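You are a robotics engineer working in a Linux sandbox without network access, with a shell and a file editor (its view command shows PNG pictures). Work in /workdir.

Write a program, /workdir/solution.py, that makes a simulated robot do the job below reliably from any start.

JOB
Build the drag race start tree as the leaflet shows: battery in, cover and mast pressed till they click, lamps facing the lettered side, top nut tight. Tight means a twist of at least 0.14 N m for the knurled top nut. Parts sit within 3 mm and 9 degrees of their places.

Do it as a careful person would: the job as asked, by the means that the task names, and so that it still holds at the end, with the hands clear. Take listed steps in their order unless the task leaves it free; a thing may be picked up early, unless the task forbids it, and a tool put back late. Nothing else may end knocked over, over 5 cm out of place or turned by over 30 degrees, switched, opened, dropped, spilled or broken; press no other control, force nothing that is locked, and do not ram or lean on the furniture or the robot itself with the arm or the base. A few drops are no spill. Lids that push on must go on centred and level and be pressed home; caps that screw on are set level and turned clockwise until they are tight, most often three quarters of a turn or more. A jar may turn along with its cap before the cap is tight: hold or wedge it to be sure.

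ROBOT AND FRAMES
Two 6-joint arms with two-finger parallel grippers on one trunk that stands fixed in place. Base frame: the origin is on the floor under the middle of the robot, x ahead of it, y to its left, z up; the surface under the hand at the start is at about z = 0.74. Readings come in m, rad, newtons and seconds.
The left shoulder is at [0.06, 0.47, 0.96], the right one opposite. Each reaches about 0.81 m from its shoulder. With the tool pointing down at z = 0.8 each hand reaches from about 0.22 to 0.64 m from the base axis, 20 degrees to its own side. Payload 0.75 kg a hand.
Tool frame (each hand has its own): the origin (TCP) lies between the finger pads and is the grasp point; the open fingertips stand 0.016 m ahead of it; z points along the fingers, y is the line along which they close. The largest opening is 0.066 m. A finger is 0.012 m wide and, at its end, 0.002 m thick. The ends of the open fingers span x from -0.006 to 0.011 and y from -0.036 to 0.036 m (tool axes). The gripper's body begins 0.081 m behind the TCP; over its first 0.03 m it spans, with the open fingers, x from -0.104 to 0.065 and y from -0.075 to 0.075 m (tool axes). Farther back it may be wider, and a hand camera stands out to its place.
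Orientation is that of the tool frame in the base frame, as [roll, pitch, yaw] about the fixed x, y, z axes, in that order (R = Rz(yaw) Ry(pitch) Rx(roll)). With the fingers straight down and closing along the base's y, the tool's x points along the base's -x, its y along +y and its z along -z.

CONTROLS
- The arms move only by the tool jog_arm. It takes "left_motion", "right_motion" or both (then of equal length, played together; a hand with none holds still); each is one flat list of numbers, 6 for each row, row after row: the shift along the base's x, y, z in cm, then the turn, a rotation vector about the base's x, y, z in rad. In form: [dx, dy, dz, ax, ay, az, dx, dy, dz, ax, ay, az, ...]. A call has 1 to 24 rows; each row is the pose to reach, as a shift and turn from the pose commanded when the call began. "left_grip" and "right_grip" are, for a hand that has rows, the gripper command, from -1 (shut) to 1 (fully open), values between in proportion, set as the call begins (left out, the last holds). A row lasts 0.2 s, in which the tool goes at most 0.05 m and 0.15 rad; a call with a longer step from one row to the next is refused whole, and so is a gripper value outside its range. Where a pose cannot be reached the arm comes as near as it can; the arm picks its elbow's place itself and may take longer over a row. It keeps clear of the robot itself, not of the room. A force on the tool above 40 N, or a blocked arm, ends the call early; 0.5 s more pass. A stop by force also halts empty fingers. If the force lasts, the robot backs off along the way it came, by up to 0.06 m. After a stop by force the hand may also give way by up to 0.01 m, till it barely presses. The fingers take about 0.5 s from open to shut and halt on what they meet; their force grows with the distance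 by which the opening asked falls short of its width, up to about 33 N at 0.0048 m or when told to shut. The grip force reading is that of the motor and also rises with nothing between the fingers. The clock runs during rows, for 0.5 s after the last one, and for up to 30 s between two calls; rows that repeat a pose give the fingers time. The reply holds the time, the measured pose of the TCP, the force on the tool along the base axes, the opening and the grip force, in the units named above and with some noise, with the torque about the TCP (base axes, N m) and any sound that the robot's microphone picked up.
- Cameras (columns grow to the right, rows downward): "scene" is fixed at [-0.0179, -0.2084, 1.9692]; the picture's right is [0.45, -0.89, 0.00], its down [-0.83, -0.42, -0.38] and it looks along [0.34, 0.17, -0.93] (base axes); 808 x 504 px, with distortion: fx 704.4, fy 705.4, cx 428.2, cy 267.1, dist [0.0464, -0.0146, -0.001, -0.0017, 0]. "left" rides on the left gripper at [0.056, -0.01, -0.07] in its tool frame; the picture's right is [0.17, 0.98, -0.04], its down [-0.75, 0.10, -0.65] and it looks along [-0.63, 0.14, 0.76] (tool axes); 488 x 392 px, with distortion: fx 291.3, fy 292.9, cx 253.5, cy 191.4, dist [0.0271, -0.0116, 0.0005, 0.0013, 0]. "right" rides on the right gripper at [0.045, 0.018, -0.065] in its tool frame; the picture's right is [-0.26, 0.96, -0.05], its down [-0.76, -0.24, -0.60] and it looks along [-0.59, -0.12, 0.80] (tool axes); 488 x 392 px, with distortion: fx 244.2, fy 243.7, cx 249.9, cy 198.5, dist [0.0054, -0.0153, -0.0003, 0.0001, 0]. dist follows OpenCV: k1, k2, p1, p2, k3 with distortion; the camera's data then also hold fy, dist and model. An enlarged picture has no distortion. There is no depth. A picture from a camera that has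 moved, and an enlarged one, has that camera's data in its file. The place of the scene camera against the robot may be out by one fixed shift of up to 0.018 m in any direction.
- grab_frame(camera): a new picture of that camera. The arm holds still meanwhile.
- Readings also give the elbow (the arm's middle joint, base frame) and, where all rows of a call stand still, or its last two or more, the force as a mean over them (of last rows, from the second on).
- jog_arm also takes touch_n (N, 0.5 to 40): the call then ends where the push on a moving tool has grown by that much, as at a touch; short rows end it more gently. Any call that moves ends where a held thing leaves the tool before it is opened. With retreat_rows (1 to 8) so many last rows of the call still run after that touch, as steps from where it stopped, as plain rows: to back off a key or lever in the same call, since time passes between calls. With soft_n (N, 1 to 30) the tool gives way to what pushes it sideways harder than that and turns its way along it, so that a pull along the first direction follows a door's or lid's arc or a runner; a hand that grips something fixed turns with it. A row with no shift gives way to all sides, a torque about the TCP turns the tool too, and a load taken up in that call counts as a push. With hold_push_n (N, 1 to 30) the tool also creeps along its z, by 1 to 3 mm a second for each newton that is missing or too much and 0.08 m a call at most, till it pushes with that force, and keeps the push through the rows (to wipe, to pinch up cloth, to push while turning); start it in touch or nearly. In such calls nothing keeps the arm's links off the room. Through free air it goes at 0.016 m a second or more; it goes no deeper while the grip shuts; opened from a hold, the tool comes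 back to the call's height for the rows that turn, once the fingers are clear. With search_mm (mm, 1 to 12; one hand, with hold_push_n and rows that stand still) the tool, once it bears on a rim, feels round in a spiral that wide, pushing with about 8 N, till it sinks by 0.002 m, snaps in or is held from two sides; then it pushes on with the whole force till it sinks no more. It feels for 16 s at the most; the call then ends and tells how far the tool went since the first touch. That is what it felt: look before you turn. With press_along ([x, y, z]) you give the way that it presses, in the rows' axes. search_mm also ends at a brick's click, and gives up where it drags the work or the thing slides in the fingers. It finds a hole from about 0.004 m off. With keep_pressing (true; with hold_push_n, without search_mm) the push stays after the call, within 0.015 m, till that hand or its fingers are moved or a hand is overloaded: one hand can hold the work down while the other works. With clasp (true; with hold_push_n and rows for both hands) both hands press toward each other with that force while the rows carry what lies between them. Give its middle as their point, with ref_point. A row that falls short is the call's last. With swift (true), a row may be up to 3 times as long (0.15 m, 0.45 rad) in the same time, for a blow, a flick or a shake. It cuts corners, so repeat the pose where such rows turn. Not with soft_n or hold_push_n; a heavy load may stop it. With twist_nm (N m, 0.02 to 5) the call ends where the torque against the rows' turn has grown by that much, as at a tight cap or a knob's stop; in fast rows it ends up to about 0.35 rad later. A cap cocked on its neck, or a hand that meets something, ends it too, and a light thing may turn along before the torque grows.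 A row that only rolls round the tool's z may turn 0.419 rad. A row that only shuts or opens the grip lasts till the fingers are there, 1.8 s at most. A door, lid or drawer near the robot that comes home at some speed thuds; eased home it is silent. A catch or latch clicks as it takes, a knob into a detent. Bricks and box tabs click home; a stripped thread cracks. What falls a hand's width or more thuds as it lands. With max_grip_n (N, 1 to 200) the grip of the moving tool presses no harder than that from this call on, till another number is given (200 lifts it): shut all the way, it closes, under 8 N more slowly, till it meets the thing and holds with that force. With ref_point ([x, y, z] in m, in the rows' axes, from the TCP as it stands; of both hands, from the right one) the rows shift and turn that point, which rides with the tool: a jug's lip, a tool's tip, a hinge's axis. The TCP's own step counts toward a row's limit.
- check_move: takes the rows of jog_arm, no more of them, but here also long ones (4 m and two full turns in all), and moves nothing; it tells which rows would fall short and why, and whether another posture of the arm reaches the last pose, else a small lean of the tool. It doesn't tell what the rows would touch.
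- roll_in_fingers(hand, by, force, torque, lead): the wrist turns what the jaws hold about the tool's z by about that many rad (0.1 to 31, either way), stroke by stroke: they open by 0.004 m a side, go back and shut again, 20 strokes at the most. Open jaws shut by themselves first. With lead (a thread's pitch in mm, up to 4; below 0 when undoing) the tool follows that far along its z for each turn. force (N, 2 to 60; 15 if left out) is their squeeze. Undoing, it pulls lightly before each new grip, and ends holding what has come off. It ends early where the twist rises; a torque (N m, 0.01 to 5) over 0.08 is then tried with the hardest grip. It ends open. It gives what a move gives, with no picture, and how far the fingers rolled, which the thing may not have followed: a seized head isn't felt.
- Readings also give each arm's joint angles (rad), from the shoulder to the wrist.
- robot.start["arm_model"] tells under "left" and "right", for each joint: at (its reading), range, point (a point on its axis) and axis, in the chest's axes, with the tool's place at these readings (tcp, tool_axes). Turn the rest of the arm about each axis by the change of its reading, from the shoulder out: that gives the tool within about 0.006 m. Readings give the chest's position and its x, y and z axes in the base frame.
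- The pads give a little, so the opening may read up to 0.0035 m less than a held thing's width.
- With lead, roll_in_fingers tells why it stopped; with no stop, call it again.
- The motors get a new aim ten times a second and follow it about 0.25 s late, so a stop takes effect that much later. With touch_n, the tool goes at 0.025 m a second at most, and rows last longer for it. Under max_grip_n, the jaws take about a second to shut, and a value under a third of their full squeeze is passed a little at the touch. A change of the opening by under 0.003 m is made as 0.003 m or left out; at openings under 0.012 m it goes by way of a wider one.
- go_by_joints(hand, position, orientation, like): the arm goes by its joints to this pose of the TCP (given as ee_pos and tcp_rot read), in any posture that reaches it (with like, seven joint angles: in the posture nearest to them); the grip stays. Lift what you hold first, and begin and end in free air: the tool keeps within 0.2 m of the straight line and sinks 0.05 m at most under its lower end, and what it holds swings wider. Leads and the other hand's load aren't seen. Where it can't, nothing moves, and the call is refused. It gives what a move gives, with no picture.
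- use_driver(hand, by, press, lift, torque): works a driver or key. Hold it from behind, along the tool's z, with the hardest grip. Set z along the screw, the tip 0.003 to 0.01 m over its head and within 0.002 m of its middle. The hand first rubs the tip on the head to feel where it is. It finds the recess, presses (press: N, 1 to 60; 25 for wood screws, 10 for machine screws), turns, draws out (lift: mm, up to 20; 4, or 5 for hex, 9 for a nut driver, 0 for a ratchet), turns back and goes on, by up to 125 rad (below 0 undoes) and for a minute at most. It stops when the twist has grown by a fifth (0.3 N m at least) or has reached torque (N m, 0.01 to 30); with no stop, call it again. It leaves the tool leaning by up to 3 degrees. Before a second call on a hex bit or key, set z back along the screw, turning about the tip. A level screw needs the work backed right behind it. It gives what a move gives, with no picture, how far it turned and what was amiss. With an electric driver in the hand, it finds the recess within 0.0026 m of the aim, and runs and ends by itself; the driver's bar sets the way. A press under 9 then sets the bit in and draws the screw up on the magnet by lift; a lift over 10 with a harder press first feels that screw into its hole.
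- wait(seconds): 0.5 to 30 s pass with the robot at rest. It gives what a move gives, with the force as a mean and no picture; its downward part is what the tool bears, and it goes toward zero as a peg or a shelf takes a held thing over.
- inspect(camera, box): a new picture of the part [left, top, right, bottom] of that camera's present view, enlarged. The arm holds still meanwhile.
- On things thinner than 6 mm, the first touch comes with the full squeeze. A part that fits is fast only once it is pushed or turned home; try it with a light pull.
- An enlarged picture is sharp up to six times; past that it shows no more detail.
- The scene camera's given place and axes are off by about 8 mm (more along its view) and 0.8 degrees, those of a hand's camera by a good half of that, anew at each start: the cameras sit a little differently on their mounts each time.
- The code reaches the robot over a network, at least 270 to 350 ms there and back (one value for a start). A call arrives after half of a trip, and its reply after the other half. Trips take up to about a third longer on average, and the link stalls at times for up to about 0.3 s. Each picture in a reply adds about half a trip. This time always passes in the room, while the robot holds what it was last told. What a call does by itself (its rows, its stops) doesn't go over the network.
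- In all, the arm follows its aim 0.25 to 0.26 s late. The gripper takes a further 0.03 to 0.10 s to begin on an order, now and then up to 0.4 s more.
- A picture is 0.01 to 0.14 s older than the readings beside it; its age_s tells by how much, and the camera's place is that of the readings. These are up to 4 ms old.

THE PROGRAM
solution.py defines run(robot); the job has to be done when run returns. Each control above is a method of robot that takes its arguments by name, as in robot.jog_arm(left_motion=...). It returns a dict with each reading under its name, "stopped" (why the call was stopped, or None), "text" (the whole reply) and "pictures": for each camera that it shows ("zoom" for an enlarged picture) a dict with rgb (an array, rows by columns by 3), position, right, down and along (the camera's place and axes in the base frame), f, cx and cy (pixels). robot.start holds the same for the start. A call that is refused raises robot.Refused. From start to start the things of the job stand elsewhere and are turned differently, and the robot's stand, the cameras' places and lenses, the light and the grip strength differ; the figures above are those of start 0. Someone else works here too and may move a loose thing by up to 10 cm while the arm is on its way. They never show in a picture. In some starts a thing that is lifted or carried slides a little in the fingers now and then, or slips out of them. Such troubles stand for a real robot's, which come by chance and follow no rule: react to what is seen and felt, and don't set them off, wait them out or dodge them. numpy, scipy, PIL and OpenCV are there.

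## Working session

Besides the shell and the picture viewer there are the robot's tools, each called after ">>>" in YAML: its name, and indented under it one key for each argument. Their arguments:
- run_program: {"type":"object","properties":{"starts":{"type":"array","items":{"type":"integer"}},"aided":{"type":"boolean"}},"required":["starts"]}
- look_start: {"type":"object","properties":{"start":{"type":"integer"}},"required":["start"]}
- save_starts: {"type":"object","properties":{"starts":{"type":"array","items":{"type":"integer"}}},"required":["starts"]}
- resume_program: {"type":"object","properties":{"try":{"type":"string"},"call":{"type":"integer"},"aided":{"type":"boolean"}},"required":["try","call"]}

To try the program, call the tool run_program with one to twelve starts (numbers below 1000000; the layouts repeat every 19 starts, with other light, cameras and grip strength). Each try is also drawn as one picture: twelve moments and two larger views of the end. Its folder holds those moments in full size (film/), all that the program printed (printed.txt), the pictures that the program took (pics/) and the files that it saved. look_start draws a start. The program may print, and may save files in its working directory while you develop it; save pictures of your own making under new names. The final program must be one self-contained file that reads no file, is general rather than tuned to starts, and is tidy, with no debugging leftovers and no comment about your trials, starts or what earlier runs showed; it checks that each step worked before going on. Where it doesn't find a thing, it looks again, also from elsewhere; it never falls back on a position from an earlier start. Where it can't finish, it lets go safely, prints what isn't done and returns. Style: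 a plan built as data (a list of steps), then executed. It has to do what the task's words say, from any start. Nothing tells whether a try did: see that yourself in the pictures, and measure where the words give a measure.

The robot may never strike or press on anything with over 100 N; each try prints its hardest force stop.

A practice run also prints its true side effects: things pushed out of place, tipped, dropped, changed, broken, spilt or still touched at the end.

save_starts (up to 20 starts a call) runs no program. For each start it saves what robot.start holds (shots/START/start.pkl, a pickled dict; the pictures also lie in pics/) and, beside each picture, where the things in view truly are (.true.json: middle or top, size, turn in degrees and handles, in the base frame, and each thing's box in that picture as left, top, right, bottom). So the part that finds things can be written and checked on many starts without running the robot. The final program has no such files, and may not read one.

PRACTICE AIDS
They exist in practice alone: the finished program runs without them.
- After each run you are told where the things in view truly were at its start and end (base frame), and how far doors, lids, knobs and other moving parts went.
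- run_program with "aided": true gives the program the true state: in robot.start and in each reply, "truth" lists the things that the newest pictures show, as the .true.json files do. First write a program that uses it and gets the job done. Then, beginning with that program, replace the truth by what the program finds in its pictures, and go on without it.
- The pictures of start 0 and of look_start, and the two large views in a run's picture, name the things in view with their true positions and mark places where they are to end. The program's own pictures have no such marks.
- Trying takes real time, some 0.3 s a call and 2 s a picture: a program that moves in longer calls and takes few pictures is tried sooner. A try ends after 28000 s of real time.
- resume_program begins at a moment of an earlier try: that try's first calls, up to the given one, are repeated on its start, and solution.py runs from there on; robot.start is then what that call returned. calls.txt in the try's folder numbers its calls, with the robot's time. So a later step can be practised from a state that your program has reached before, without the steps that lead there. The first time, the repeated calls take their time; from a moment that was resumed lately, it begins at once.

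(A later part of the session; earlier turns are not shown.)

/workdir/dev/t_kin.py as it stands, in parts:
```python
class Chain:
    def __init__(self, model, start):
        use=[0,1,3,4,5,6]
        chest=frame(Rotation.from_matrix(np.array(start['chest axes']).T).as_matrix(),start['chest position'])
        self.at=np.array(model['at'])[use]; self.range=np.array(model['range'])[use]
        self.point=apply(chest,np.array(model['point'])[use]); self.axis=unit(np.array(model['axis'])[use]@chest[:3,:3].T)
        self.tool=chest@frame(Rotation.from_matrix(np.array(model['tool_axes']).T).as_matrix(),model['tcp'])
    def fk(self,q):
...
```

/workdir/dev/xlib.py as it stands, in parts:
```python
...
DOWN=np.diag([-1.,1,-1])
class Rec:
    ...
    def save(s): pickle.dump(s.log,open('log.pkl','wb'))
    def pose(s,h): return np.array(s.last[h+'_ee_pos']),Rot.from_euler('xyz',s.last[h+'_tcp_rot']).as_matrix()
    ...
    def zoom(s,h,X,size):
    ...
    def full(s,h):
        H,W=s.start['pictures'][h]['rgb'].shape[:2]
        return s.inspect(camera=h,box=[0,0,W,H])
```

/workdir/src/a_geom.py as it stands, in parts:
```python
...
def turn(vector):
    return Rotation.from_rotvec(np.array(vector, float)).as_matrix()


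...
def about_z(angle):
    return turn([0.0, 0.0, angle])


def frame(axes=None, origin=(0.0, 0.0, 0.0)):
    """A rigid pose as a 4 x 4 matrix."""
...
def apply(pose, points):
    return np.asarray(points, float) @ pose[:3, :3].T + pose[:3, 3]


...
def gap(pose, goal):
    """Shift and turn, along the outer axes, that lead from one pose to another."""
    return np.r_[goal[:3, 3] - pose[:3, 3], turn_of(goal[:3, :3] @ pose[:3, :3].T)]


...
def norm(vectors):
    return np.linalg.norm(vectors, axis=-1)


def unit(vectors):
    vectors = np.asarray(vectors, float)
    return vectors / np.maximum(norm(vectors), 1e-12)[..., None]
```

```bash
cd /workdir && cat > dev/t_chain.py <<'E'
class Chain:
    """Closed-form kinematics of one arm: a waist, two links and a three-axis wrist."""

    def __init__(self, model, chest):
        points, tcp = apply(chest, model["point"]), apply(chest, model["tcp"])
        self.shoulder = points[1]
        self.upper, self.fore = norm(points[3] - points[1]), norm(points[5] - points[3])
        self.hand = norm(tcp - points[5])
        moving = [0, 1, 3, 4, 5, 6]
        self.limits = np.array(model["range"])[moving]
        axes = chest[:3, :3] @ np.array(model["tool_axes"]).T
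        zero = self.joints(frame(axes, tcp)) - np.array(model["at"])[moving]
        self.limits[1:3] += zero[1:3, None]

    @staticmethod
    def _link(waist, pitch):
        return Rotation.from_euler("ZY", np.stack([waist, pitch], -1)).as_matrix()

    def links(self, q):
        """Elbow, wrist and tool pose for one set of joint angles or for a row of sets."""
        fore = self._link(q[..., 0], q[..., 1] + q[..., 2])
        elbow = self.shoulder + self.upper * self._link(q[..., 0], q[..., 1])[..., 2]
        wrist = elbow + self.fore * fore[..., 2]
        tool = np.zeros(q.shape[:-1] + (4, 4)) + np.eye(4)
        tool[..., :3, :3] = fore @ Rotation.from_euler("ZYZ", q[..., 3:]).as_matrix()
        tool[..., :3, 3] = wrist + self.hand * tool[..., :3, 2]
        return elbow, wrist, tool

    def tool(self, q):
        return self.links(q)[2]

    def joints(self, tool):
        """Joint angles for tool poses; out of reach, the elbow comes out straight."""
        to = tool[..., :3, 3] - self.hand * tool[..., :3, 2] - self.shoulder
        bend = (norm(to) ** 2 - self.upper ** 2 - self.fore ** 2) / (2 * self.upper * self.fore)
        elbow = np.arccos(np.clip(bend, -1, 1))
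        waist = np.arctan2(to[..., 1], to[..., 0])
        shoulder = np.arctan2(norm(to[..., :2]), to[..., 2]) - np.arctan2(
            self.fore * np.sin(elbow), self.upper + self.fore * np.cos(elbow))
        rest = np.swapaxes(self._link(waist, shoulder + elbow), -1, -2) @ tool[..., :3, :3]
        return np.stack([waist, shoulder, elbow, np.arctan2(rest[..., 1, 2], rest[..., 0, 2]),
                         np.arccos(np.clip(rest[..., 2, 2], -1, 1)),
                         np.arctan2(rest[..., 2, 1], -rest[..., 2, 0])], -1)

    def jacobian(self, q):
        here = self.tool(q)
        return np.array([gap(here, moved) for moved in self.tool(q + 1e-5 * np.eye(6))]).T / 1e-5
E
cat > dev/x3.py <<'E'
def toolpose(r,h): return frame(Rotation.from_euler('xyz',r[h+'_tcp_rot']).as_matrix(),r[h+'_ee_pos'])
def run(robot):
    r=Rec(robot); s=robot.start
    chest=frame(None,s['chest position'])
    ch={h:Chain(s['arm_model'][h],chest) for h in ('left','right')}
    aim={}
    def goq(h,q,hold=0,**kw):
        q0=ch[h].joints(aim[h]); n=1
        while True:
            P=ch[h].tool(np.linspace(q0,q,n+1)); g=np.array([gap(a,b) for a,b in zip(P,P[1:])])
            if norm(g[:,:3]).max()<0.04 and norm(g[:,3:]).max()<0.14: break
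            n+=1
        P=list(P[1:])+[P[-1]]*hold
        for k in range(0,len(P),20):
            rows=np.array([gap(aim[h],p) for p in P[k:k+20]])*[100,100,100,1,1,1]
            o=r.jog_arm(**{h+'_motion':rows.ravel().tolist()},**kw); aim[h]=P[k:k+20][-1]
        return ch[h].joints(toolpose(o,h))
    ident=[]
    try:
        park={}
        for h,sg in (('left',1),('right',-1)):
            p=[0.3,sg*0.45,1.05]
            o=r.go_by_joints(hand=h,position=p,orientation=[np.pi,0,np.pi],like=s[h+'_joint angles']); aim[h]=frame(DOWN,p)
            park[h]=ch[h].joints(frame(about_z(sg*1.4)@DOWN,[0.1,sg*0.70,1.03]))
            goq(h,park[h])
        sc=r.grab_frame(camera='scene')['pictures']['scene']
        X=np.array([[x,y,0.76] for x in np.arange(0.18,0.67,0.02) for y in np.arange(-0.48,0.45,0.02)])
        d=(X-sc['position'])@np.column_stack([sc['right'],sc['down'],sc['along']]); uv=d[:,:2]/d[:,2:]*sc['f']+[sc['cx'],sc['cy']]
        uv=uv[(uv>0).all(1)&(uv<[808,504]).all(1)]
        z=np.median(d[:,2])/sc['f']/0.00045; size=np.array([808,504])/z
        lo,hi=uv.min(0),np.maximum(uv.max(0)-size,uv.min(0)); n=np.ceil((hi-lo)/(size*0.95)).astype(int)+1
        for y in np.linspace(lo[1],hi[1],n[1]):
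            for x in np.linspace(lo[0],hi[0],n[0]):
                if ((uv>[x,y])&(uv<[x,y]+size)).all(1).sum()>3: r.inspect(camera='scene',box=[int(x),int(y),int(min(808,x+size[0])),int(min(504,y+size[1]))])
        tr=[t for t in r.log[-1][2]['truth']+s['truth'] if 'pod' in t['name'] or 'batt' in t['name']]
        c=np.mean([t['centre'] for t in tr],0)
        for h,sg in (('left',1),('right',-1)):
            sh=ch[h].shoulder; d=c[:2]-sh[:2]; az=np.arctan2(d[1],d[0])
            for k,(rad,zz,tilt,yaw) in enumerate(((0.35,1.0,0.0,0),(0.5,1.0,0.3,0.0),(0.47,0.99,0,1.0))):
                T=frame(about_z(az)@turn([0,-tilt,0])@about_z(yaw)@DOWN,np.r_[sh[:2]+unit(d)*rad,zz]); q=ch[h].joints(T)
                goq(h,q-0.04); a=goq(h,q,hold=1); goq(h,q+0.04); b=goq(h,q,hold=1)
                ident.append((h,q,a,b))
                r.full(h)
                if k==1:
                    for g in (1,0.2,-0.5):
                        goq(h,q,**{h+'_grip':g}); p,R=r.pose(h); r.zoom(h,p+R@[0,0,0.01],0.085 if g==1 else 0.06)
                    goq(h,q,**{h+'_grip':1})
            goq(h,park[h])
    finally:
        r.save(); pickle.dump(ident,open('ident.pkl','wb'))
E
cat dev/xlib.py src/a_geom.py dev/t_chain.py dev/x3.py > solution.py
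```

```text
(no output)
```

>>> run_program:
  starts: [0,1,2,3,4,5,6,7,8,9,10,11]
  aided: true

```text
start 0: the program ran to its end; ended at 92 s after 66 calls; force stops 0; side effects: none; picture: runs/006_start0/film.png
truly, at the start (base frame, m): start tree base middle [0.399, -0.147, 0.759], turned -115.0 degrees; block battery middle [0.599, -0.163, 0.749], turned 127.0 degrees; red lamp pod middle [0.473, 0.19, 0.751], turned 99.0 degrees; green lamp pod middle [0.505, 0.067, 0.751], turned 78.0 degrees; amber lamp pod middle [0.302, 0.135, 0.751], turned -14.0 degrees; amber lamp pod middle [0.342, -0.023, 0.751], turned 98.0 degrees; amber lamp pod middle [0.535, 0.135, 0.751], turned 122.0 degrees; white lamp pod middle [0.431, 0.287, 0.751], turned 139.0 degrees; battery cover middle [0.415, 0.036, 0.752], turned 84.0 degrees; square mast middle [0.528, -0.111, 0.825], turned -78.0 degrees; knurled top nut middle [0.529, -0.028, 0.75], turned -66.0 degrees; boxed car middle [0.578, -0.345, 0.753], turned -32.0 degrees; start tree leaflet middle [0.682, 0.096, 0.871], turned -78.0 degrees
truly, at the end (base frame, m): start tree base middle [0.399, -0.147, 0.759], turned -115.0 degrees; block battery middle [0.599, -0.163, 0.749], turned 127.0 degrees; red lamp pod middle [0.473, 0.19, 0.751], turned 99.0 degrees; green lamp pod middle [0.505, 0.067, 0.751], turned 78.0 degrees; amber lamp pod middle [0.302, 0.135, 0.751], turned -14.0 degrees; amber lamp pod middle [0.342, -0.023, 0.751], turned 98.0 degrees; amber lamp pod middle [0.535, 0.135, 0.751], turned 122.0 degrees; white lamp pod middle [0.431, 0.287, 0.751], turned 139.0 degrees; battery cover middle [0.415, 0.036, 0.752], turned 84.0 degrees; square mast middle [0.528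, -0.111, 0.825], turned -78.0 degrees; knurled top nut middle [0.529, -0.028, 0.75], turned -66.0 degrees
truly, parts that move: flat teal box left front ear turns from 90 (shut) to 0 (open) degrees: -0 at the start, -0 to -0 on the way, -0 at the end; flat teal box inner wall turns from 90 (shut) to 0 (open) degrees: 0 at the start, 0 to 0 on the way, 0 at the end; flat teal box wall top turns from 90 (shut) to 0 (open) degrees: -0 at the start, -0 to -0 on the way, -0 at the end; flat teal box front wall turns from 90 (shut) to 0 (open) degrees: -0 at the start, -0 to -0 on the way, -0 at the end; flat teal box left side turns from 90 (shut) to 0 (open) degrees: 0 at the start, 0 to 0 on the way, 0 at the end; flat teal box right front ear turns from 90 (shut) to 0 (open) degrees: -0 at the start, -0 to -0 on the way, -0 at the end

start 1: the program ran to its end; ended at 93 s after 67 calls; force stops 0; side effects: none; picture: runs/006_start1/film.png
truly, at the start (base frame, m): start tree base middle [0.464, -0.212, 0.768], turned 68.0 degrees; block battery middle [0.264, -0.178, 0.758], turned 173.0 degrees; red lamp pod middle [0.488, -0.027, 0.759], turned -131.0 degrees; green lamp pod middle [0.364, -0.122, 0.759], turned 171.0 degrees; amber lamp pod middle [0.426, 0.048, 0.759], turned -131.0 degrees; amber lamp pod middle [0.307, 0.054, 0.759], turned -141.0 degrees; amber lamp pod middle [0.3, -0.055, 0.759], turned -66.0 degrees; white lamp pod middle [0.353, -0.307, 0.759], turned -1.0 degrees; battery cover middle [0.348, -0.202, 0.76], turned -29.0 degrees; square mast middle [0.429, -0.354, 0.833], turned -100.0 degrees; knurled top nut middle [0.364, -0.024, 0.759], turned 11.0 degrees; boxed car middle [0.328, -0.501, 0.762],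 turned -68.0 degrees; start tree leaflet middle [0.636, -0.24, 0.88], turned -99.0 degrees; flat teal box left side middle [0.346, -0.666, 0.749], turned to 0.0 degrees (shut 90.0, open 0.0); flat teal box left back ear middle [0.435, -0.682, 0.749], turned to 0.0 degrees (shut 90.0, open 0.0); flat teal box left lid wing middle [0.521, -0.706, 0.749], turned to 0.0 degrees (shut 90.0, open 0.0)
truly, at the end (base frame, m): start tree base middle [0.464, -0.212, 0.768], turned 68.0 degrees; block battery middle [0.264, -0.178, 0.758], turned 173.0 degrees; red lamp pod middle [0.488, -0.027, 0.759], turned -131.0 degrees; green lamp pod middle [0.364, -0.122, 0.759], turned 171.0 degrees; amber lamp pod middle [0.426, 0.048, 0.759], turned -131.0 degrees; amber lamp pod middle [0.307, 0.054, 0.759], turned -141.0 degrees; amber lamp pod middle [0.3, -0.055, 0.759], turned -66.0 degrees; white lamp pod middle [0.353, -0.307, 0.759], turned -1.0 degrees; battery cover middle [0.348, -0.202, 0.76], turned -29.0 degrees; square mast middle [0.429, -0.354, 0.833], turned -100.0 degrees; knurled top nut middle [0.364, -0.024, 0.759], turned 11.0 degrees; flat teal box inner wall middle [0.191, -0.739, 0.749], turned to 0.0 degrees (shut 90.0, open 0.0); flat teal box wall top middle [0.216, -0.744, 0.749], turned to -0.0 degrees (shut 90.0, open 0.0); flat teal box front wall middle [0.24, -0.748, 0.749], turned to -0.0 degrees (shut 90.0, open 0.0); flat teal box left front ear middle [0.255, -0.651, 0.749], turned to -0.0 degrees (shut 90.0, open 0.0); flat teal box right front ear middle [0.222, -0.844, 0.749], turned to -0.0 degrees (shut 90.0, open 0.0)
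truly, parts that move: flat teal box left side turns from 90 (shut) to 0 (open) degrees: 0 at the start, 0 to 0 on the way, 0 at the end; flat teal box left back ear turns from 90 (shut) to 0 (open) degrees: 0 at the start, 0 to 0 on the way, 0 at the end; flat teal box left lid wing turns from 90 (shut) to 0 (open) degrees: 0 at the start, 0 to 0 on the way, 0 at the end; flat teal box back wall turns from 90 (shut) to 0 (open) degrees: -0 at the start, -0 to -0 on the way, -0 at the end; flat teal box inner wall turns from 90 (shut) to 0 (open) degrees: 0 at the start, 0 to 0 on the way, 0 at the end; flat teal box wall top turns from 90 (shut) to 0 (open) degrees: -0 at the start, -0 to -0 on the way, -0 at the end; flat teal box front wall turns from 90 (shut) to 0 (open) degrees: -0 at the start, -0 to -0 on the way, -0 at the end; flat teal box left front ear turns from 90 (shut) to 0 (open) degrees: -0 at the start, -0 to -0 on the way, -0 at the end

start 2: the program ran to its end; ended at 92 s after 66 calls; force stops 0; side effects: none; picture: runs/006_start2/film.png
truly, at the start (base frame, m): start tree base middle [0.496, -0.014, 0.766], turned -106.0 degrees; block battery middle [0.442, 0.161, 0.757], turned 45.0 degrees; red lamp pod middle [0.509, 0.097, 0.758], turned -93.0 degrees; green lamp pod middle [0.462, 0.216, 0.758], turned -43.0 degrees; amber lamp pod middle [0.353, 0.047, 0.758], turned 79.0 degrees; amber lamp pod middle [0.327, -0.049, 0.758], turned 54.0 degrees; amber lamp pod middle [0.275, -0.232, 0.758], turned 152.0 degrees; white lamp pod middle [0.438, 0.087, 0.758], turned 175.0 degrees; battery cover middle [0.411, 0.008, 0.759], turned 43.0 degrees; square mast middle [0.442, -0.176, 0.827], turned -101.0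 degrees; knurled top nut middle [0.355, 0.173, 0.758], turned 115.0 degrees; boxed car middle [0.372, -0.364, 0.794], turned 72.0 degrees; start tree leaflet middle [0.66, -0.025, 0.88], turned -101.0 degrees
truly, at the end (base frame, m): start tree base middle [0.496, -0.014, 0.766], turned -106.0 degrees; block battery middle [0.442, 0.161, 0.757], turned 45.0 degrees; red lamp pod middle [0.509, 0.097, 0.758], turned -93.0 degrees; green lamp pod middle [0.462, 0.216, 0.758], turned -43.0 degrees; amber lamp pod middle [0.353, 0.047, 0.758], turned 79.0 degrees; amber lamp pod middle [0.327, -0.049, 0.758], turned 54.0 degrees; amber lamp pod middle [0.275, -0.232, 0.758], turned 152.0 degrees; white lamp pod middle [0.438, 0.087, 0.758], turned 175.0 degrees; battery cover middle [0.411, 0.008, 0.759], turned 43.0 degrees; square mast middle [0.442, -0.176, 0.827], turned -101.0 degrees; knurled top nut middle [0.355, 0.173, 0.758], turned 115.0 degrees; flat teal box right front ear middle [0.227, -0.663, 0.749], turned to -0.0 degrees (shut 90.0, open 0.0); flat teal box inner wall middle [0.199, -0.558, 0.749], turned to 0.0 degrees (shut 90.0, open 0.0); flat teal box wall top middle [0.223, -0.563, 0.749], turned to -0.0 degrees (shut 90.0, open 0.0); flat teal box front wall middle [0.247, -0.567, 0.749], turned to -0.0 degrees (shut 90.0, open 0.0); boxed car middle [0.29, -0.779, 0.76], turned -11.0 degrees
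truly, parts that move: flat teal box left front ear turns from 90 (shut) to 0 (open) degrees: -0 at the start, -0 to -0 on the way, -0 at the end; flat teal box left side turns from 90 (shut) to 0 (open) degrees: 0 at the start, 0 to 0 on the way, 0 at the end; flat teal box front wall turns from 90 (shut) to 0 (open) degrees: -0 at the start, -0 to -0 on the way, -0 at the end; flat teal box wall top turns from 90 (shut) to 0 (open) degrees: -0 at the start, -0 to -0 on the way, -0 at the end; flat teal box right front ear turns from 90 (shut) to 0 (open) degrees: -0 at the start, -0 to -0 on the way, -0 at the end; flat teal box inner wall turns from 90 (shut) to 0 (open) degrees: 0 at the start, 0 to 0 on the way, 0 at the end; flat teal box left back ear turns from 90 (shut) to 0 (open) degrees: 0 at the start, 0 to 0 on the way, 0 at the end; flat teal box right side turns from 90 (shut) to 0 (open) degrees: 0 at the start, 0 to 0 on the way, 0 at the end

start 3: the program ran to its end; ended at 92 s after 64 calls; force stops 0; side effects: none; picture: runs/006_start3/film.png
truly, at the start (base frame, m): start tree base middle [0.493, -0.038, 0.752], turned -77.0 degrees; block battery middle [0.485, 0.113, 0.742], turned -179.0 degrees; red lamp pod middle [0.327, -0.017, 0.743], turned -13.0 degrees; green lamp pod middle [0.318, 0.068, 0.743], turned -87.0 degrees; amber lamp pod middle [0.502, 0.188, 0.743], turned -40.0 degrees; amber lamp pod middle [0.401, 0.145, 0.743], turned -148.0 degrees; amber lamp pod middle [0.426, 0.071, 0.743], turned -79.0 degrees; white lamp pod middle [0.38, -0.205, 0.743], turned -105.0 degrees; battery cover middle [0.368, -0.095, 0.744], turned -128.0 degrees; square mast middle [0.526, -0.211, 0.817], turned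 -87.0 degrees; knurled top nut middle [0.402, 0.012, 0.743], turned 24.0 degrees; boxed car middle [0.555, -0.414, 0.772], turned 69.0 degrees; start tree leaflet middle [0.71, -0.03, 0.864], turned -87.0 degrees
truly, at the end (base frame, m): start tree base middle [0.493, -0.038, 0.752], turned -77.0 degrees; block battery middle [0.485, 0.113, 0.742], turned -179.0 degrees; red lamp pod middle [0.327, -0.017, 0.743], turned -13.0 degrees; green lamp pod middle [0.318, 0.068, 0.743], turned -87.0 degrees; amber lamp pod middle [0.502, 0.188, 0.743], turned -40.0 degrees; amber lamp pod middle [0.401, 0.145, 0.743], turned -148.0 degrees; amber lamp pod middle [0.426, 0.071, 0.743], turned -79.0 degrees; white lamp pod middle [0.38, -0.205, 0.743], turned -105.0 degrees; battery cover middle [0.368, -0.095, 0.744], turned -128.0 degrees; square mast middle [0.526, -0.211, 0.817], turned -87.0 degrees; knurled top nut middle [0.402, 0.012, 0.743], turned 24.0 degrees; flat teal box inner wall middle [0.38, -0.64, 0.733], turned to 0.0 degrees (shut 90.0, open 0.0); flat teal box wall top middle [0.404, -0.638, 0.733], turned to -0.0 degrees (shut 90.0, open 0.0); flat teal box right front ear middle [0.433, -0.735, 0.733], turned to -0.0 degrees (shut 90.0, open 0.0); flat teal box front wall middle [0.429, -0.637, 0.733], turned to -0.0 degrees (shut 90.0, open 0.0)
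truly, parts that move: flat teal box left front ear turns from 90 (shut) to 0 (open) degrees: -0 at the start, -0 to -0 on the way, -0 at the end; flat teal box inner wall turns from 90 (shut) to 0 (open) degrees: 0 at the start, 0 to 0 on the way, 0 at the end; flat teal box wall top turns from 90 (shut) to 0 (open) degrees: -0 at the start, -0 to -0 on the way, -0 at the end; flat teal box front wall turns from 90 (shut) to 0 (open) degrees: -0 at the start, -0 to -0 on the way, -0 at the end; flat teal box right front ear turns from 90 (shut) to 0 (open) degrees: -0 at the start, -0 to -0 on the way, -0 at the end

start 4: the program ran to its end; ended at 93 s after 67 calls; force stops 0; side effects: none; picture: runs/006_start4/film.png
truly, at the start (base frame, m): start tree base middle [0.488, 0.194, 0.768], turned -83.0 degrees; block battery middle [0.336, -0.008, 0.758], turned -177.0 degrees; red lamp pod middle [0.403, -0.021, 0.76], turned 137.0 degrees; green lamp pod middle [0.287, 0.25, 0.76], turned -120.0 degrees; amber lamp pod middle [0.431, 0.044, 0.76], turned 153.0 degrees; amber lamp pod middle [0.452, 0.308, 0.76], turned 59.0 degrees; amber lamp pod middle [0.346, 0.091, 0.76], turned -51.0 degrees; white lamp pod middle [0.522, 0.04, 0.76], turned 96.0 degrees; battery cover middle [0.389, -0.15, 0.761], turned 149.0 degrees; square mast middle [0.473, -0.087, 0.836], turned -90.0 degrees; knurled top nut middle [0.486, -0.014, 0.759], turned -66.0 degrees; boxed car middle [0.462, -0.284, 0.767], turned 26.0 degrees; start tree leaflet middle [0.666, 0.084, 0.88], turned -90.0 degrees; flat teal box left side middle [0.446, -0.409, 0.749], turned to 0.0 degrees (shut 90.0, open 0.0); flat teal box left front ear middle [0.353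, -0.41, 0.749], turned to -0.0 degrees (shut 90.0, open 0.0); flat teal box left back ear middle [0.536, -0.409, 0.749], turned to 0.0 degrees (shut 90.0, open 0.0)
truly, at the end (base frame, m): start tree base middle [0.488, 0.194, 0.768], turned -83.0 degrees; block battery middle [0.336, -0.008, 0.758], turned -177.0 degrees; red lamp pod middle [0.403, -0.021, 0.76], turned 137.0 degrees; green lamp pod middle [0.287, 0.25, 0.76], turned -120.0 degrees; amber lamp pod middle [0.431, 0.044, 0.76], turned 153.0 degrees; amber lamp pod middle [0.452, 0.308, 0.76], turned 59.0 degrees; amber lamp pod middle [0.346, 0.091, 0.76], turned -51.0 degrees; white lamp pod middle [0.522, 0.04, 0.76], turned 96.0 degrees; battery cover middle [0.389, -0.15, 0.761], turned 149.0 degrees; square mast middle [0.473, -0.087, 0.836], turned -90.0 degrees; knurled top nut middle [0.486, -0.014, 0.759], turned -66.0 degrees; flat teal box right front ear middle [0.355, -0.606, 0.749], turned to -0.0 degrees (shut 90.0, open 0.0); flat teal box inner wall middle [0.307, -0.509, 0.749], turned to 0.0 degrees (shut 90.0, open 0.0); flat teal box wall top middle [0.331, -0.509, 0.749], turned to -0.0 degrees (shut 90.0, open 0.0); flat teal box front wall middle [0.356, -0.508, 0.749], turned to -0.0 degrees (shut 90.0, open 0.0)
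truly, parts that move: flat teal box left side turns from 90 (shut) to 0 (open) degrees: 0 at the start, 0 to 0 on the way, 0 at the end; flat teal box left front ear turns from 90 (shut) to 0 (open) degrees: -0 at the start, -0 to -0 on the way, -0 at the end; flat teal box left back ear turns from 90 (shut) to 0 (open) degrees: 0 at the start, 0 to 0 on the way, 0 at the end; flat teal box right front ear turns from 90 (shut) to 0 (open) degrees: -0 at the start, -0 to -0 on the way, -0 at the end; flat teal box inner wall turns from 90 (shut) to 0 (open) degrees: 0 at the start, 0 to 0 on the way, 0 at the end; flat teal box wall top turns from 90 (shut) to 0 (open) degrees: -0 at the start, -0 to -0 on the way, -0 at the end; flat teal box front wall turns from 90 (shut) to 0 (open) degrees: -0 at the start, -0 to -0 on the way, -0 at the end; flat teal box right side turns from 90 (shut) to 0 (open) degrees: 0 at the start, 0 to 0 on the way, 0 at the end

start 5: the program ran to its end; ended at 93 s after 67 calls; force stops 0; side effects: none; picture: runs/006_start5/film.png
truly, at the start (base frame, m): start tree base middle [0.409, -0.145, 0.76], turned -7.0 degrees; block battery middle [0.414, 0.094, 0.749], turned -146.0 degrees; red lamp pod middle [0.344, 0.024, 0.751], turned 107.0 degrees; green lamp pod middle [0.498, 0.011, 0.751], turned 160.0 degrees; amber lamp pod middle [0.284, -0.165, 0.751], turned -122.0 degrees; amber lamp pod middle [0.422, 0.026, 0.751], turned -126.0 degrees; amber lamp pod middle [0.268, -0.352, 0.751], turned -96.0 degrees; white lamp pod middle [0.531, 0.101, 0.751], turned -147.0 degrees; battery cover middle [0.361, -0.244, 0.752], turned -62.0 degrees; square mast middle [0.475, -0.265, 0.825], turned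 -96.0 degrees; knurled top nut middle [0.533, -0.281, 0.75], turned 114.0 degrees; boxed car middle [0.372, -0.518, 0.752], turned 7.0 degrees; flat teal box left front ear middle [0.317, -0.572, 0.74], turned to -0.0 degrees (shut 90.0, open 0.0); flat teal box left side middle [0.41, -0.582, 0.74], turned to 0.0 degrees (shut 90.0, open 0.0); flat teal box left back ear middle [0.499, -0.592, 0.74], turned to 0.0 degrees (shut 90.0, open 0.0); flat teal box front wall middle [0.308, -0.669, 0.74], turned to -0.0 degrees (shut 90.0, open 0.0)
truly, at the end (base frame, m): start tree base middle [0.409, -0.145, 0.76], turned -7.0 degrees; block battery middle [0.414, 0.094, 0.749], turned -146.0 degrees; red lamp pod middle [0.344, 0.024, 0.751], turned 107.0 degrees; green lamp pod middle [0.498, 0.011, 0.751], turned 160.0 degrees; amber lamp pod middle [0.284, -0.165, 0.751], turned -122.0 degrees; amber lamp pod middle [0.422, 0.026, 0.751], turned -126.0 degrees; amber lamp pod middle [0.268, -0.352, 0.751], turned -96.0 degrees; white lamp pod middle [0.531, 0.101, 0.751], turned -147.0 degrees; battery cover middle [0.361, -0.244, 0.752], turned -62.0 degrees; square mast middle [0.475, -0.265, 0.825], turned -96.0 degrees; knurled top nut middle [0.533, -0.281, 0.75], turned 114.0 degrees; flat teal box inner wall middle [0.259, -0.664, 0.74], turned to 0.0 degrees (shut 90.0, open 0.0); flat teal box wall top middle [0.284, -0.667, 0.74], turned to -0.0 degrees (shut 90.0, open 0.0); flat teal box right front ear middle [0.295, -0.767, 0.74], turned to -0.0 degrees (shut 90.0, open 0.0); flat teal box front wall middle [0.308, -0.669, 0.74], turned to -0.0 degrees (shut 90.0, open 0.0); flat teal box left front ear middle [0.317, -0.572, 0.74], turned to -0.0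 degrees (shut 90.0, open 0.0)
truly, parts that move: flat teal box left front ear turns from 90 (shut) to 0 (open) degrees: -0 at the start, -0 to -0 on the way, -0 at the end; flat teal box left side turns from 90 (shut) to 0 (open) degrees: 0 at the start, 0 to 0 on the way, 0 at the end; flat teal box left back ear turns from 90 (shut) to 0 (open) degrees: 0 at the start, 0 to 0 on the way, 0 at the end; flat teal box front wall turns from 90 (shut) to 0 (open) degrees: -0 at the start, -0 to -0 on the way, -0 at the end; flat teal box wall top turns from 90 (shut) to 0 (open) degrees: -0 at the start, -0 to -0 on the way, -0 at the end; flat teal box inner wall turns from 90 (shut) to 0 (open) degrees: 0 at the start, 0 to 0 on the way, 0 at the end; flat teal box right front ear turns from 90 (shut) to 0 (open) degrees: -0 at the start, -0 to -0 on the way, -0 at the end

start 6: the program ran to its end; ended at 88 s after 63 calls; force stops 0; side effects: none; picture: runs/006_start6/film.png
truly, at the start (base frame, m): start tree base middle [0.411, -0.244, 0.762], turned 42.0 degrees; block battery middle [0.46, 0.001, 0.752], turned 103.0 degrees; red lamp pod middle [0.38, -0.121, 0.754], turned 29.0 degrees; green lamp pod middle [0.515, -0.094, 0.754], turned -14.0 degrees; amber lamp pod middle [0.316, -0.024, 0.754], turned 58.0 degrees; amber lamp pod middle [0.53, 0.002, 0.754], turned 77.0 degrees; amber lamp pod middle [0.302, -0.144, 0.754], turned 84.0 degrees; white lamp pod middle [0.266, -0.226, 0.754], turned -134.0 degrees; battery cover middle [0.333, -0.334, 0.755], turned -120.0 degrees; square mast middle [0.428, -0.367, 0.822], turned -103.0 degrees; knurled top nut middle [0.307, -0.383, 0.754], turned -97.0 degrees;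 boxed car middle [0.361, -0.605, 0.757], turned 44.0 degrees; flat teal box left side middle [0.327, -0.674, 0.744], turned to 0.0 degrees (shut 90.0, open 0.0); flat teal box left back ear middle [0.415, -0.694, 0.744], turned to 0.0 degrees (shut 90.0, open 0.0); start tree leaflet middle [0.655, -0.245, 0.876], turned -103.0 degrees; flat teal box left lid wing middle [0.499, -0.724, 0.744], turned to 0.0 degrees (shut 90.0, open 0.0)
truly, at the end (base frame, m): start tree base middle [0.411, -0.244, 0.762], turned 42.0 degrees; block battery middle [0.46, 0.001, 0.752], turned 103.0 degrees; red lamp pod middle [0.38, -0.121, 0.754], turned 29.0 degrees; green lamp pod middle [0.515, -0.094, 0.754], turned -14.0 degrees; amber lamp pod middle [0.316, -0.024, 0.754], turned 58.0 degrees; amber lamp pod middle [0.53, 0.002, 0.754], turned 77.0 degrees; amber lamp pod middle [0.302, -0.144, 0.754], turned 84.0 degrees; white lamp pod middle [0.266, -0.226, 0.754], turned -134.0 degrees; battery cover middle [0.333, -0.334, 0.755], turned -120.0 degrees; flat teal box inner wall middle [0.168, -0.738, 0.744], turned to 0.0 degrees (shut 90.0, open 0.0); flat teal box wall top middle [0.192, -0.743, 0.744], turned to -0.0 degrees (shut 90.0, open 0.0); flat teal box front wall middle [0.216, -0.749, 0.744], turned to -0.0 degrees (shut 90.0, open 0.0); flat teal box right front ear middle [0.192, -0.844, 0.744], turned to -0.0 degrees (shut 90.0, open 0.0); flat teal box middle [0.305, -0.769, 0.744], turned -103.0 degrees; flat teal box left side middle [0.327, -0.674, 0.744], turned to 0.0 degrees (shut 90.0, open 0.0); flat teal box right side middle [0.283, -0.865, 0.744], turned to 0.0 degrees (shut 90.0, open 0.0)
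truly, parts that move: flat teal box left side turns from 90 (shut) to 0 (open) degrees: 0 at the start, 0 to 0 on the way, 0 at the end; flat teal box left back ear turns from 90 (shut) to 0 (open) degrees: 0 at the start, 0 to 0 on the way, 0 at the end; flat teal box left lid wing turns from 90 (shut) to 0 (open) degrees: 0 at the start, 0 to 0 on the way, 0 at the end; flat teal box back wall turns from 90 (shut) to 0 (open) degrees: -0 at the start, -0 to -0 on the way, -0 at the end; flat teal box right back ear turns from 90 (shut) to 0 (open) degrees: 0 at the start, 0 to 0 on the way, 0 at the end; flat teal box inner wall turns from 90 (shut) to 0 (open) degrees: 0 at the start, 0 to 0 on the way, 0 at the end; flat teal box wall top turns from 90 (shut) to 0 (open) degrees: -0 at the start, -0 to -0 on the way, -0 at the end; flat teal box front wall turns from 90 (shut) to 0 (open) degrees: -0 at the start, -0 to -0 on the way, -0 at the end

start 7: the program ran to its end; ended at 93 s after 60 calls; force stops 0; side effects: none; picture: runs/006_start7/film.png
truly, at the start (base frame, m): start tree base middle [0.459, -0.257, 0.755], turned 66.0 degrees; block battery middle [0.51, 0.012, 0.745], turned 66.0 degrees; red lamp pod middle [0.281, -0.308, 0.747], turned 96.0 degrees; green lamp pod middle [0.259, -0.399, 0.747], turned 38.0 degrees; amber lamp pod middle [0.242, -0.255, 0.747], turned -135.0 degrees; amber lamp pod middle [0.565, -0.128, 0.747], turned -97.0 degrees; amber lamp pod middle [0.378, -0.076, 0.747], turned 139.0 degrees; white lamp pod middle [0.349, -0.187, 0.747], turned 118.0 degrees; battery cover middle [0.395, 0.013, 0.748], turned 45.0 degrees; square mast middle [0.383, -0.365, 0.82], turned -121.0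 degrees; knurled top nut middle [0.558, -0.07, 0.746], turned -1.0 degrees; boxed car middle [0.191, -0.5, 0.749], turned -82.0 degrees; start tree leaflet middle [0.635, -0.298, 0.868], turned -120.0 degrees
truly, at the end (base frame, m): start tree base middle [0.459, -0.257, 0.755], turned 66.0 degrees; block battery middle [0.51, 0.012, 0.745], turned 66.0 degrees; red lamp pod middle [0.281, -0.308, 0.747], turned 96.0 degrees; green lamp pod middle [0.259, -0.399, 0.747], turned 38.0 degrees; amber lamp pod middle [0.242, -0.255, 0.747], turned -135.0 degrees; amber lamp pod middle [0.565, -0.128, 0.747], turned -97.0 degrees; amber lamp pod middle [0.378, -0.076, 0.747], turned 139.0 degrees; white lamp pod middle [0.349, -0.187, 0.747], turned 118.0 degrees; battery cover middle [0.395, 0.013, 0.748], turned 45.0 degrees; square mast middle [0.383, -0.365, 0.82], turned -121.0 degrees; knurled top nut middle [0.558, -0.07, 0.746], turned -1.0 degrees; flat teal box middle [0.144, -0.711, 0.737], turned -121.0 degrees; flat teal box front wall middle [0.066, -0.665, 0.737], turned to -0.0 degrees (shut 90.0, open 0.0); flat teal box wall top middle [0.044, -0.652, 0.737], turned to -0.0 degrees (shut 90.0, open 0.0); flat teal box left side middle [0.194, -0.627, 0.737], turned to 0.0 degrees (shut 90.0, open 0.0); flat teal box inner wall middle [0.023, -0.64, 0.737], turned to 0.0 degrees (shut 90.0, open 0.0)
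truly, parts that move: flat teal box left side turns from 90 (shut) to 0 (open) degrees: 0 at the start, 0 to 0 on the way, 0 at the end; flat teal box left back ear turns from 90 (shut) to 0 (open) degrees: 0 at the start, 0 to 0 on the way, 0 at the end; flat teal box left lid wing turns from 90 (shut) to 0 (open) degrees: 0 at the start, 0 to 0 on the way, 0 at the end; flat teal box front wall turns from 90 (shut) to 0 (open) degrees: -0 at the start, -0 to -0 on the way, -0 at the end; flat teal box back wall turns from 90 (shut) to 0 (open) degrees: -0 at the start, -0 to -0 on the way, -0 at the end; flat teal box wall top turns from 90 (shut) to 0 (open) degrees: -0 at the start, -0 to -0 on the way, -0 at the end; flat teal box inner wall turns from 90 (shut) to 0 (open) degrees: 0 at the start, 0 to 0 on the way, 0 at the end; flat teal box lid turns from 90 (shut) to 0 (open) degrees: -0 at the start, -0 to -0 on the way, -0 at the end

start 8: the program ran to its end; ended at 88 s after 67 calls; force stops 0; side effects: none; picture: runs/006_start8/film.png
truly, at the start (base frame, m): start tree base middle [0.485, -0.008, 0.766], turned -98.0 degrees; block battery middle [0.398, -0.145, 0.756], turned 6.0 degrees; red lamp pod middle [0.389, 0.053, 0.758], turned 68.0 degrees; green lamp pod middle [0.369, 0.233, 0.758], turned 90.0 degrees; amber lamp pod middle [0.518, -0.168, 0.758], turned 173.0 degrees; amber lamp pod middle [0.468, 0.197, 0.758], turned -151.0 degrees; amber lamp pod middle [0.366, -0.032, 0.758], turned 10.0 degrees; white lamp pod middle [0.497, 0.12, 0.758], turned 97.0 degrees; battery cover middle [0.585, 0.106, 0.759], turned -20.0 degrees; square mast middle [0.46, -0.206, 0.829], turned -102.0 degrees; knurled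 top nut middle [0.371, 0.141, 0.757], turned 61.0 degrees; start tree leaflet middle [0.685, -0.081, 0.879], turned -102.0 degrees; boxed car middle [0.307, -0.4, 0.765], turned -42.0 degrees; flat teal box left side middle [0.362, -0.514, 0.748], turned to 0.0 degrees (shut 90.0, open 0.0)
truly, at the end (base frame, m): start tree base middle [0.485, -0.008, 0.766], turned -98.0 degrees; block battery middle [0.398, -0.145, 0.756], turned 6.0 degrees; red lamp pod middle [0.389, 0.053, 0.758], turned 68.0 degrees; green lamp pod middle [0.369, 0.233, 0.758], turned 90.0 degrees; amber lamp pod middle [0.518, -0.168, 0.758], turned 173.0 degrees; amber lamp pod middle [0.468, 0.197, 0.758], turned -151.0 degrees; amber lamp pod middle [0.366, -0.032, 0.758], turned 10.0 degrees; white lamp pod middle [0.497, 0.12, 0.758], turned 97.0 degrees; battery cover middle [0.585, 0.106, 0.759], turned -20.0 degrees; square mast middle [0.46, -0.206, 0.829], turned -102.0 degrees; knurled top nut middle [0.371, 0.141, 0.757], turned 61.0 degrees; flat teal box right front ear middle [0.229, -0.685, 0.748], turned to -0.0 degrees (shut 90.0, open 0.0); flat teal box inner wall middle [0.204, -0.579, 0.748], turned to 0.0 degrees (shut 90.0, open 0.0); flat teal box wall top middle [0.228, -0.585, 0.748], turned to -0.0 degrees (shut 90.0, open 0.0); flat teal box front wall middle [0.252, -0.59, 0.748], turned to -0.0 degrees (shut 90.0, open 0.0); boxed car middle [0.288, -0.803, 0.759], turned -12.0 degrees
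truly, parts that move: flat teal box left side turns from 90 (shut) to 0 (open) degrees: 0 at the start, 0 to 0 on the way, 0 at the end; flat teal box left back ear turns from 90 (shut) to 0 (open) degrees: 0 at the start, 0 to 0 on the way, 0 at the end; flat teal box back wall turns from 90 (shut) to 0 (open) degrees: -0 at the start, -0 to -0 on the way, -0 at the end; flat teal box lid turns from 90 (shut) to 0 (open) degrees: -0 at the start, -0 to -0 on the way, -0 at the end; flat teal box right front ear turns from 90 (shut) to 0 (open) degrees: -0 at the start, -0 to -0 on the way, -0 at the end; flat teal box inner wall turns from 90 (shut) to 0 (open) degrees: 0 at the start, 0 to 0 on the way, 0 at the end; flat teal box wall top turns from 90 (shut) to 0 (open) degrees: -0 at the start, -0 to -0 on the way, -0 at the end; flat teal box front wall turns from 90 (shut) to 0 (open) degrees: -0 at the start, -0 to -0 on the way, -0 at the end

start 9: the program ran to its end; ended at 90 s after 66 calls; force stops 0; side effects: none; picture: runs/006_start9/film.png
truly, at the start (base frame, m): start tree base middle [0.548, 0.263, 0.769], turned -24.0 degrees; block battery middle [0.496, 0.136, 0.759], turned 127.0 degrees; red lamp pod middle [0.426, -0.15, 0.76], turned 20.0 degrees; green lamp pod middle [0.422, 0.285, 0.76], turned 179.0 degrees; amber lamp pod middle [0.45, 0.068, 0.76], turned 89.0 degrees; amber lamp pod middle [0.393, 0.064, 0.76], turned -109.0 degrees; amber lamp pod middle [0.414, 0.352, 0.76], turned -65.0 degrees; white lamp pod middle [0.327, 0.132, 0.76], turned -64.0 degrees; battery cover middle [0.493, -0.027, 0.761], turned 68.0 degrees; square mast middle [0.499, -0.077, 0.833], turned -98.0 degrees; knurled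 top nut middle [0.519, 0.055, 0.76], turned 125.0 degrees; boxed car middle [0.483, -0.247, 0.791], turned 101.0 degrees; start tree leaflet middle [0.714, 0.065, 0.881], turned -98.0 degrees
truly, at the end (base frame, m): start tree base middle [0.548, 0.263, 0.769], turned -24.0 degrees; block battery middle [0.496, 0.136, 0.759], turned 127.0 degrees; red lamp pod middle [0.426, -0.15, 0.76], turned 20.0 degrees; green lamp pod middle [0.422, 0.285, 0.76], turned 179.0 degrees; amber lamp pod middle [0.45, 0.068, 0.76], turned 89.0 degrees; amber lamp pod middle [0.393, 0.064, 0.76], turned -109.0 degrees; amber lamp pod middle [0.414, 0.352, 0.76], turned -65.0 degrees; white lamp pod middle [0.327, 0.132, 0.76], turned -64.0 degrees; battery cover middle [0.493, -0.027, 0.761], turned 68.0 degrees; square mast middle [0.499, -0.077, 0.833], turned -98.0 degrees; knurled top nut middle [0.519, 0.055, 0.76], turned 125.0 degrees; flat teal box right front ear middle [0.308, -0.574, 0.75], turned to -0.0 degrees (shut 90.0, open 0.0); boxed car middle [0.389, -0.748, 0.763], turned -36.0 degrees; flat teal box inner wall middle [0.275, -0.471, 0.75], turned to 0.0 degrees (shut 90.0, open 0.0); flat teal box wall top middle [0.299, -0.474, 0.75], turned to -0.0 degrees (shut 90.0, open 0.0); flat teal box front wall middle [0.323, -0.477, 0.75], turned to -0.0 degrees (shut 90.0, open 0.0)
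truly, parts that move: flat teal box wall top turns from 90 (shut) to 0 (open) degrees: -0 at the start, -0 to -0 on the way, -0 at the end; flat teal box inner wall turns from 90 (shut) to 0 (open) degrees: 0 at the start, 0 to 0 on the way, 0 at the end; flat teal box front wall turns from 90 (shut) to 0 (open) degrees: -0 at the start, -0 to -0 on the way, -0 at the end; flat teal box right front ear turns from 90 (shut) to 0 (open) degrees: -0 at the start, -0 to -0 on the way, -0 at the end; flat teal box right side turns from 90 (shut) to 0 (open) degrees: 0 at the start, 0 to 0 on the way, 0 at the end; flat teal box left front ear turns from 90 (shut) to 0 (open) degrees: -0 at the start, -0 to -0 on the way, -0 at the end; flat teal box left side turns from 90 (shut) to 0 (open) degrees: 0 at the start, 0 to 0 on the way, 0 at the end; flat teal box left back ear turns from 90 (shut) to 0 (open) degrees: 0 at the start, 0 to 0 on the way, 0 at the end

start 10: the program ran to its end; ended at 91 s after 66 calls; force stops 0; side effects: none; picture: runs/006_start10/film.png
truly, at the start (base frame, m): start tree base middle [0.5, 0.0, 0.764], turned 6.0 degrees; block battery middle [0.455, 0.189, 0.753], turned -50.0 degrees; red lamp pod middle [0.534, 0.152, 0.755], turned 87.0 degrees; green lamp pod middle [0.568, -0.117, 0.755], turned -51.0 degrees; amber lamp pod middle [0.348, 0.1, 0.755], turned -87.0 degrees; amber lamp pod middle [0.4, -0.172, 0.755], turned 108.0 degrees; amber lamp pod middle [0.373, 0.19, 0.755], turned -166.0 degrees; white lamp pod middle [0.468, -0.111, 0.755], turned 17.0 degrees; battery cover middle [0.375, -0.084, 0.756], turned -90.0 degrees; square mast middle [0.56, -0.207, 0.832], turned -88.0 degrees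; knurled top nut middle [0.431, -0.296, 0.755], turned -101.0 degrees
truly, at the end (base frame, m): start tree base middle [0.5, 0.0, 0.764], turned 6.0 degrees; block battery middle [0.455, 0.189, 0.753], turned -50.0 degrees; red lamp pod middle [0.534, 0.152, 0.755], turned 87.0 degrees; green lamp pod middle [0.568, -0.117, 0.755], turned -51.0 degrees; amber lamp pod middle [0.348, 0.1, 0.755], turned -87.0 degrees; amber lamp pod middle [0.4, -0.172, 0.755], turned 108.0 degrees; amber lamp pod middle [0.373, 0.19, 0.755], turned -166.0 degrees; white lamp pod middle [0.468, -0.111, 0.755], turned 17.0 degrees; battery cover middle [0.375, -0.084, 0.756], turned -90.0 degrees; square mast middle [0.56, -0.207, 0.832], turned -88.0 degrees; knurled top nut middle [0.431, -0.296, 0.755], turned -101.0 degrees
truly, parts that move: flat teal box left front ear turns from 90 (shut) to 0 (open) degrees: -0 at the start, -0 to -0 on the way, -0 at the end; flat teal box inner wall turns from 90 (shut) to 0 (open) degrees: 0 at the start, 0 to 0 on the way, 0 at the end; flat teal box wall top turns from 90 (shut) to 0 (open) degrees: -0 at the start, -0 to -0 on the way, -0 at the end; flat teal box front wall turns from 90 (shut) to 0 (open) degrees: -0 at the start, -0 to -0 on the way, -0 at the end; flat teal box right front ear turns from 90 (shut) to 0 (open) degrees: -0 at the start, -0 to -0 on the way, -0 at the end

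start 11: the program ran to its end; ended at 90 s after 66 calls; force stops 0; side effects: none; picture: runs/006_start11/film.png
truly, at the start (base frame, m): start tree base middle [0.525, -0.025, 0.757], turned -89.0 degrees; block battery middle [0.359, 0.117, 0.747], turned -178.0 degrees; red lamp pod middle [0.501, 0.122, 0.748], turned 60.0 degrees; green lamp pod middle [0.437, -0.287, 0.748], turned -106.0 degrees; amber lamp pod middle [0.298, 0.119, 0.748], turned 98.0 degrees; amber lamp pod middle [0.355, -0.046, 0.748], turned 163.0 degrees; amber lamp pod middle [0.395, 0.054, 0.748], turned 6.0 degrees; white lamp pod middle [0.412, 0.178, 0.748], turned -79.0 degrees; battery cover middle [0.45, -0.168, 0.749], turned -8.0 degrees; square mast middle [0.524, -0.19, 0.825], turned -85.0 degrees; knurled top nut middle [0.33, -0.221, 0.748], turned -140.0 degrees; start tree leaflet middle [0.696, 0.018, 0.869], turned -86.0 degrees
truly, at the end (base frame, m): start tree base middle [0.525, -0.025, 0.757], turned -89.0 degrees; block battery middle [0.359, 0.117, 0.747], turned -178.0 degrees; red lamp pod middle [0.501, 0.122, 0.748], turned 60.0 degrees; green lamp pod middle [0.437, -0.287, 0.748], turned -106.0 degrees; amber lamp pod middle [0.298, 0.119, 0.748], turned 98.0 degrees; amber lamp pod middle [0.355, -0.046, 0.748], turned 163.0 degrees; amber lamp pod middle [0.395, 0.054, 0.748], turned 6.0 degrees; white lamp pod middle [0.412, 0.178, 0.748], turned -79.0 degrees; battery cover middle [0.45, -0.168, 0.749], turned -8.0 degrees; square mast middle [0.524, -0.19, 0.825], turned -85.0 degrees; knurled top nut middle [0.33, -0.221, 0.748], turned -140.0 degrees; flat teal box inner wall middle [0.388, -0.622, 0.737],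 turned to 0.0 degrees (shut 90.0, open 0.0); flat teal box wall top middle [0.413, -0.62, 0.737], turned to -0.0 degrees (shut 90.0, open 0.0)
truly, parts that move: flat teal box left front ear turns from 90 (shut) to 0 (open) degrees: -0 at the start, -0 to -0 on the way, -0 at the end; flat teal box inner wall turns from 90 (shut) to 0 (open) degrees: 0 at the start, 0 to 0 on the way, 0 at the end; flat teal box wall top turns from 90 (shut) to 0 (open) degrees: -0 at the start, -0 to -0 on the way, -0 at the end; flat teal box front wall turns from 90 (shut) to 0 (open) degrees: -0 at the start, -0 to -0 on the way, -0 at the end; flat teal box left side turns from 90 (shut) to 0 (open) degrees: 0 at the start, 0 to 0 on the way, 0 at the end; flat teal box right front ear turns from 90 (shut) to 0 (open) degrees: -0 at the start, -0 to -0 on the way, -0 at the end
```

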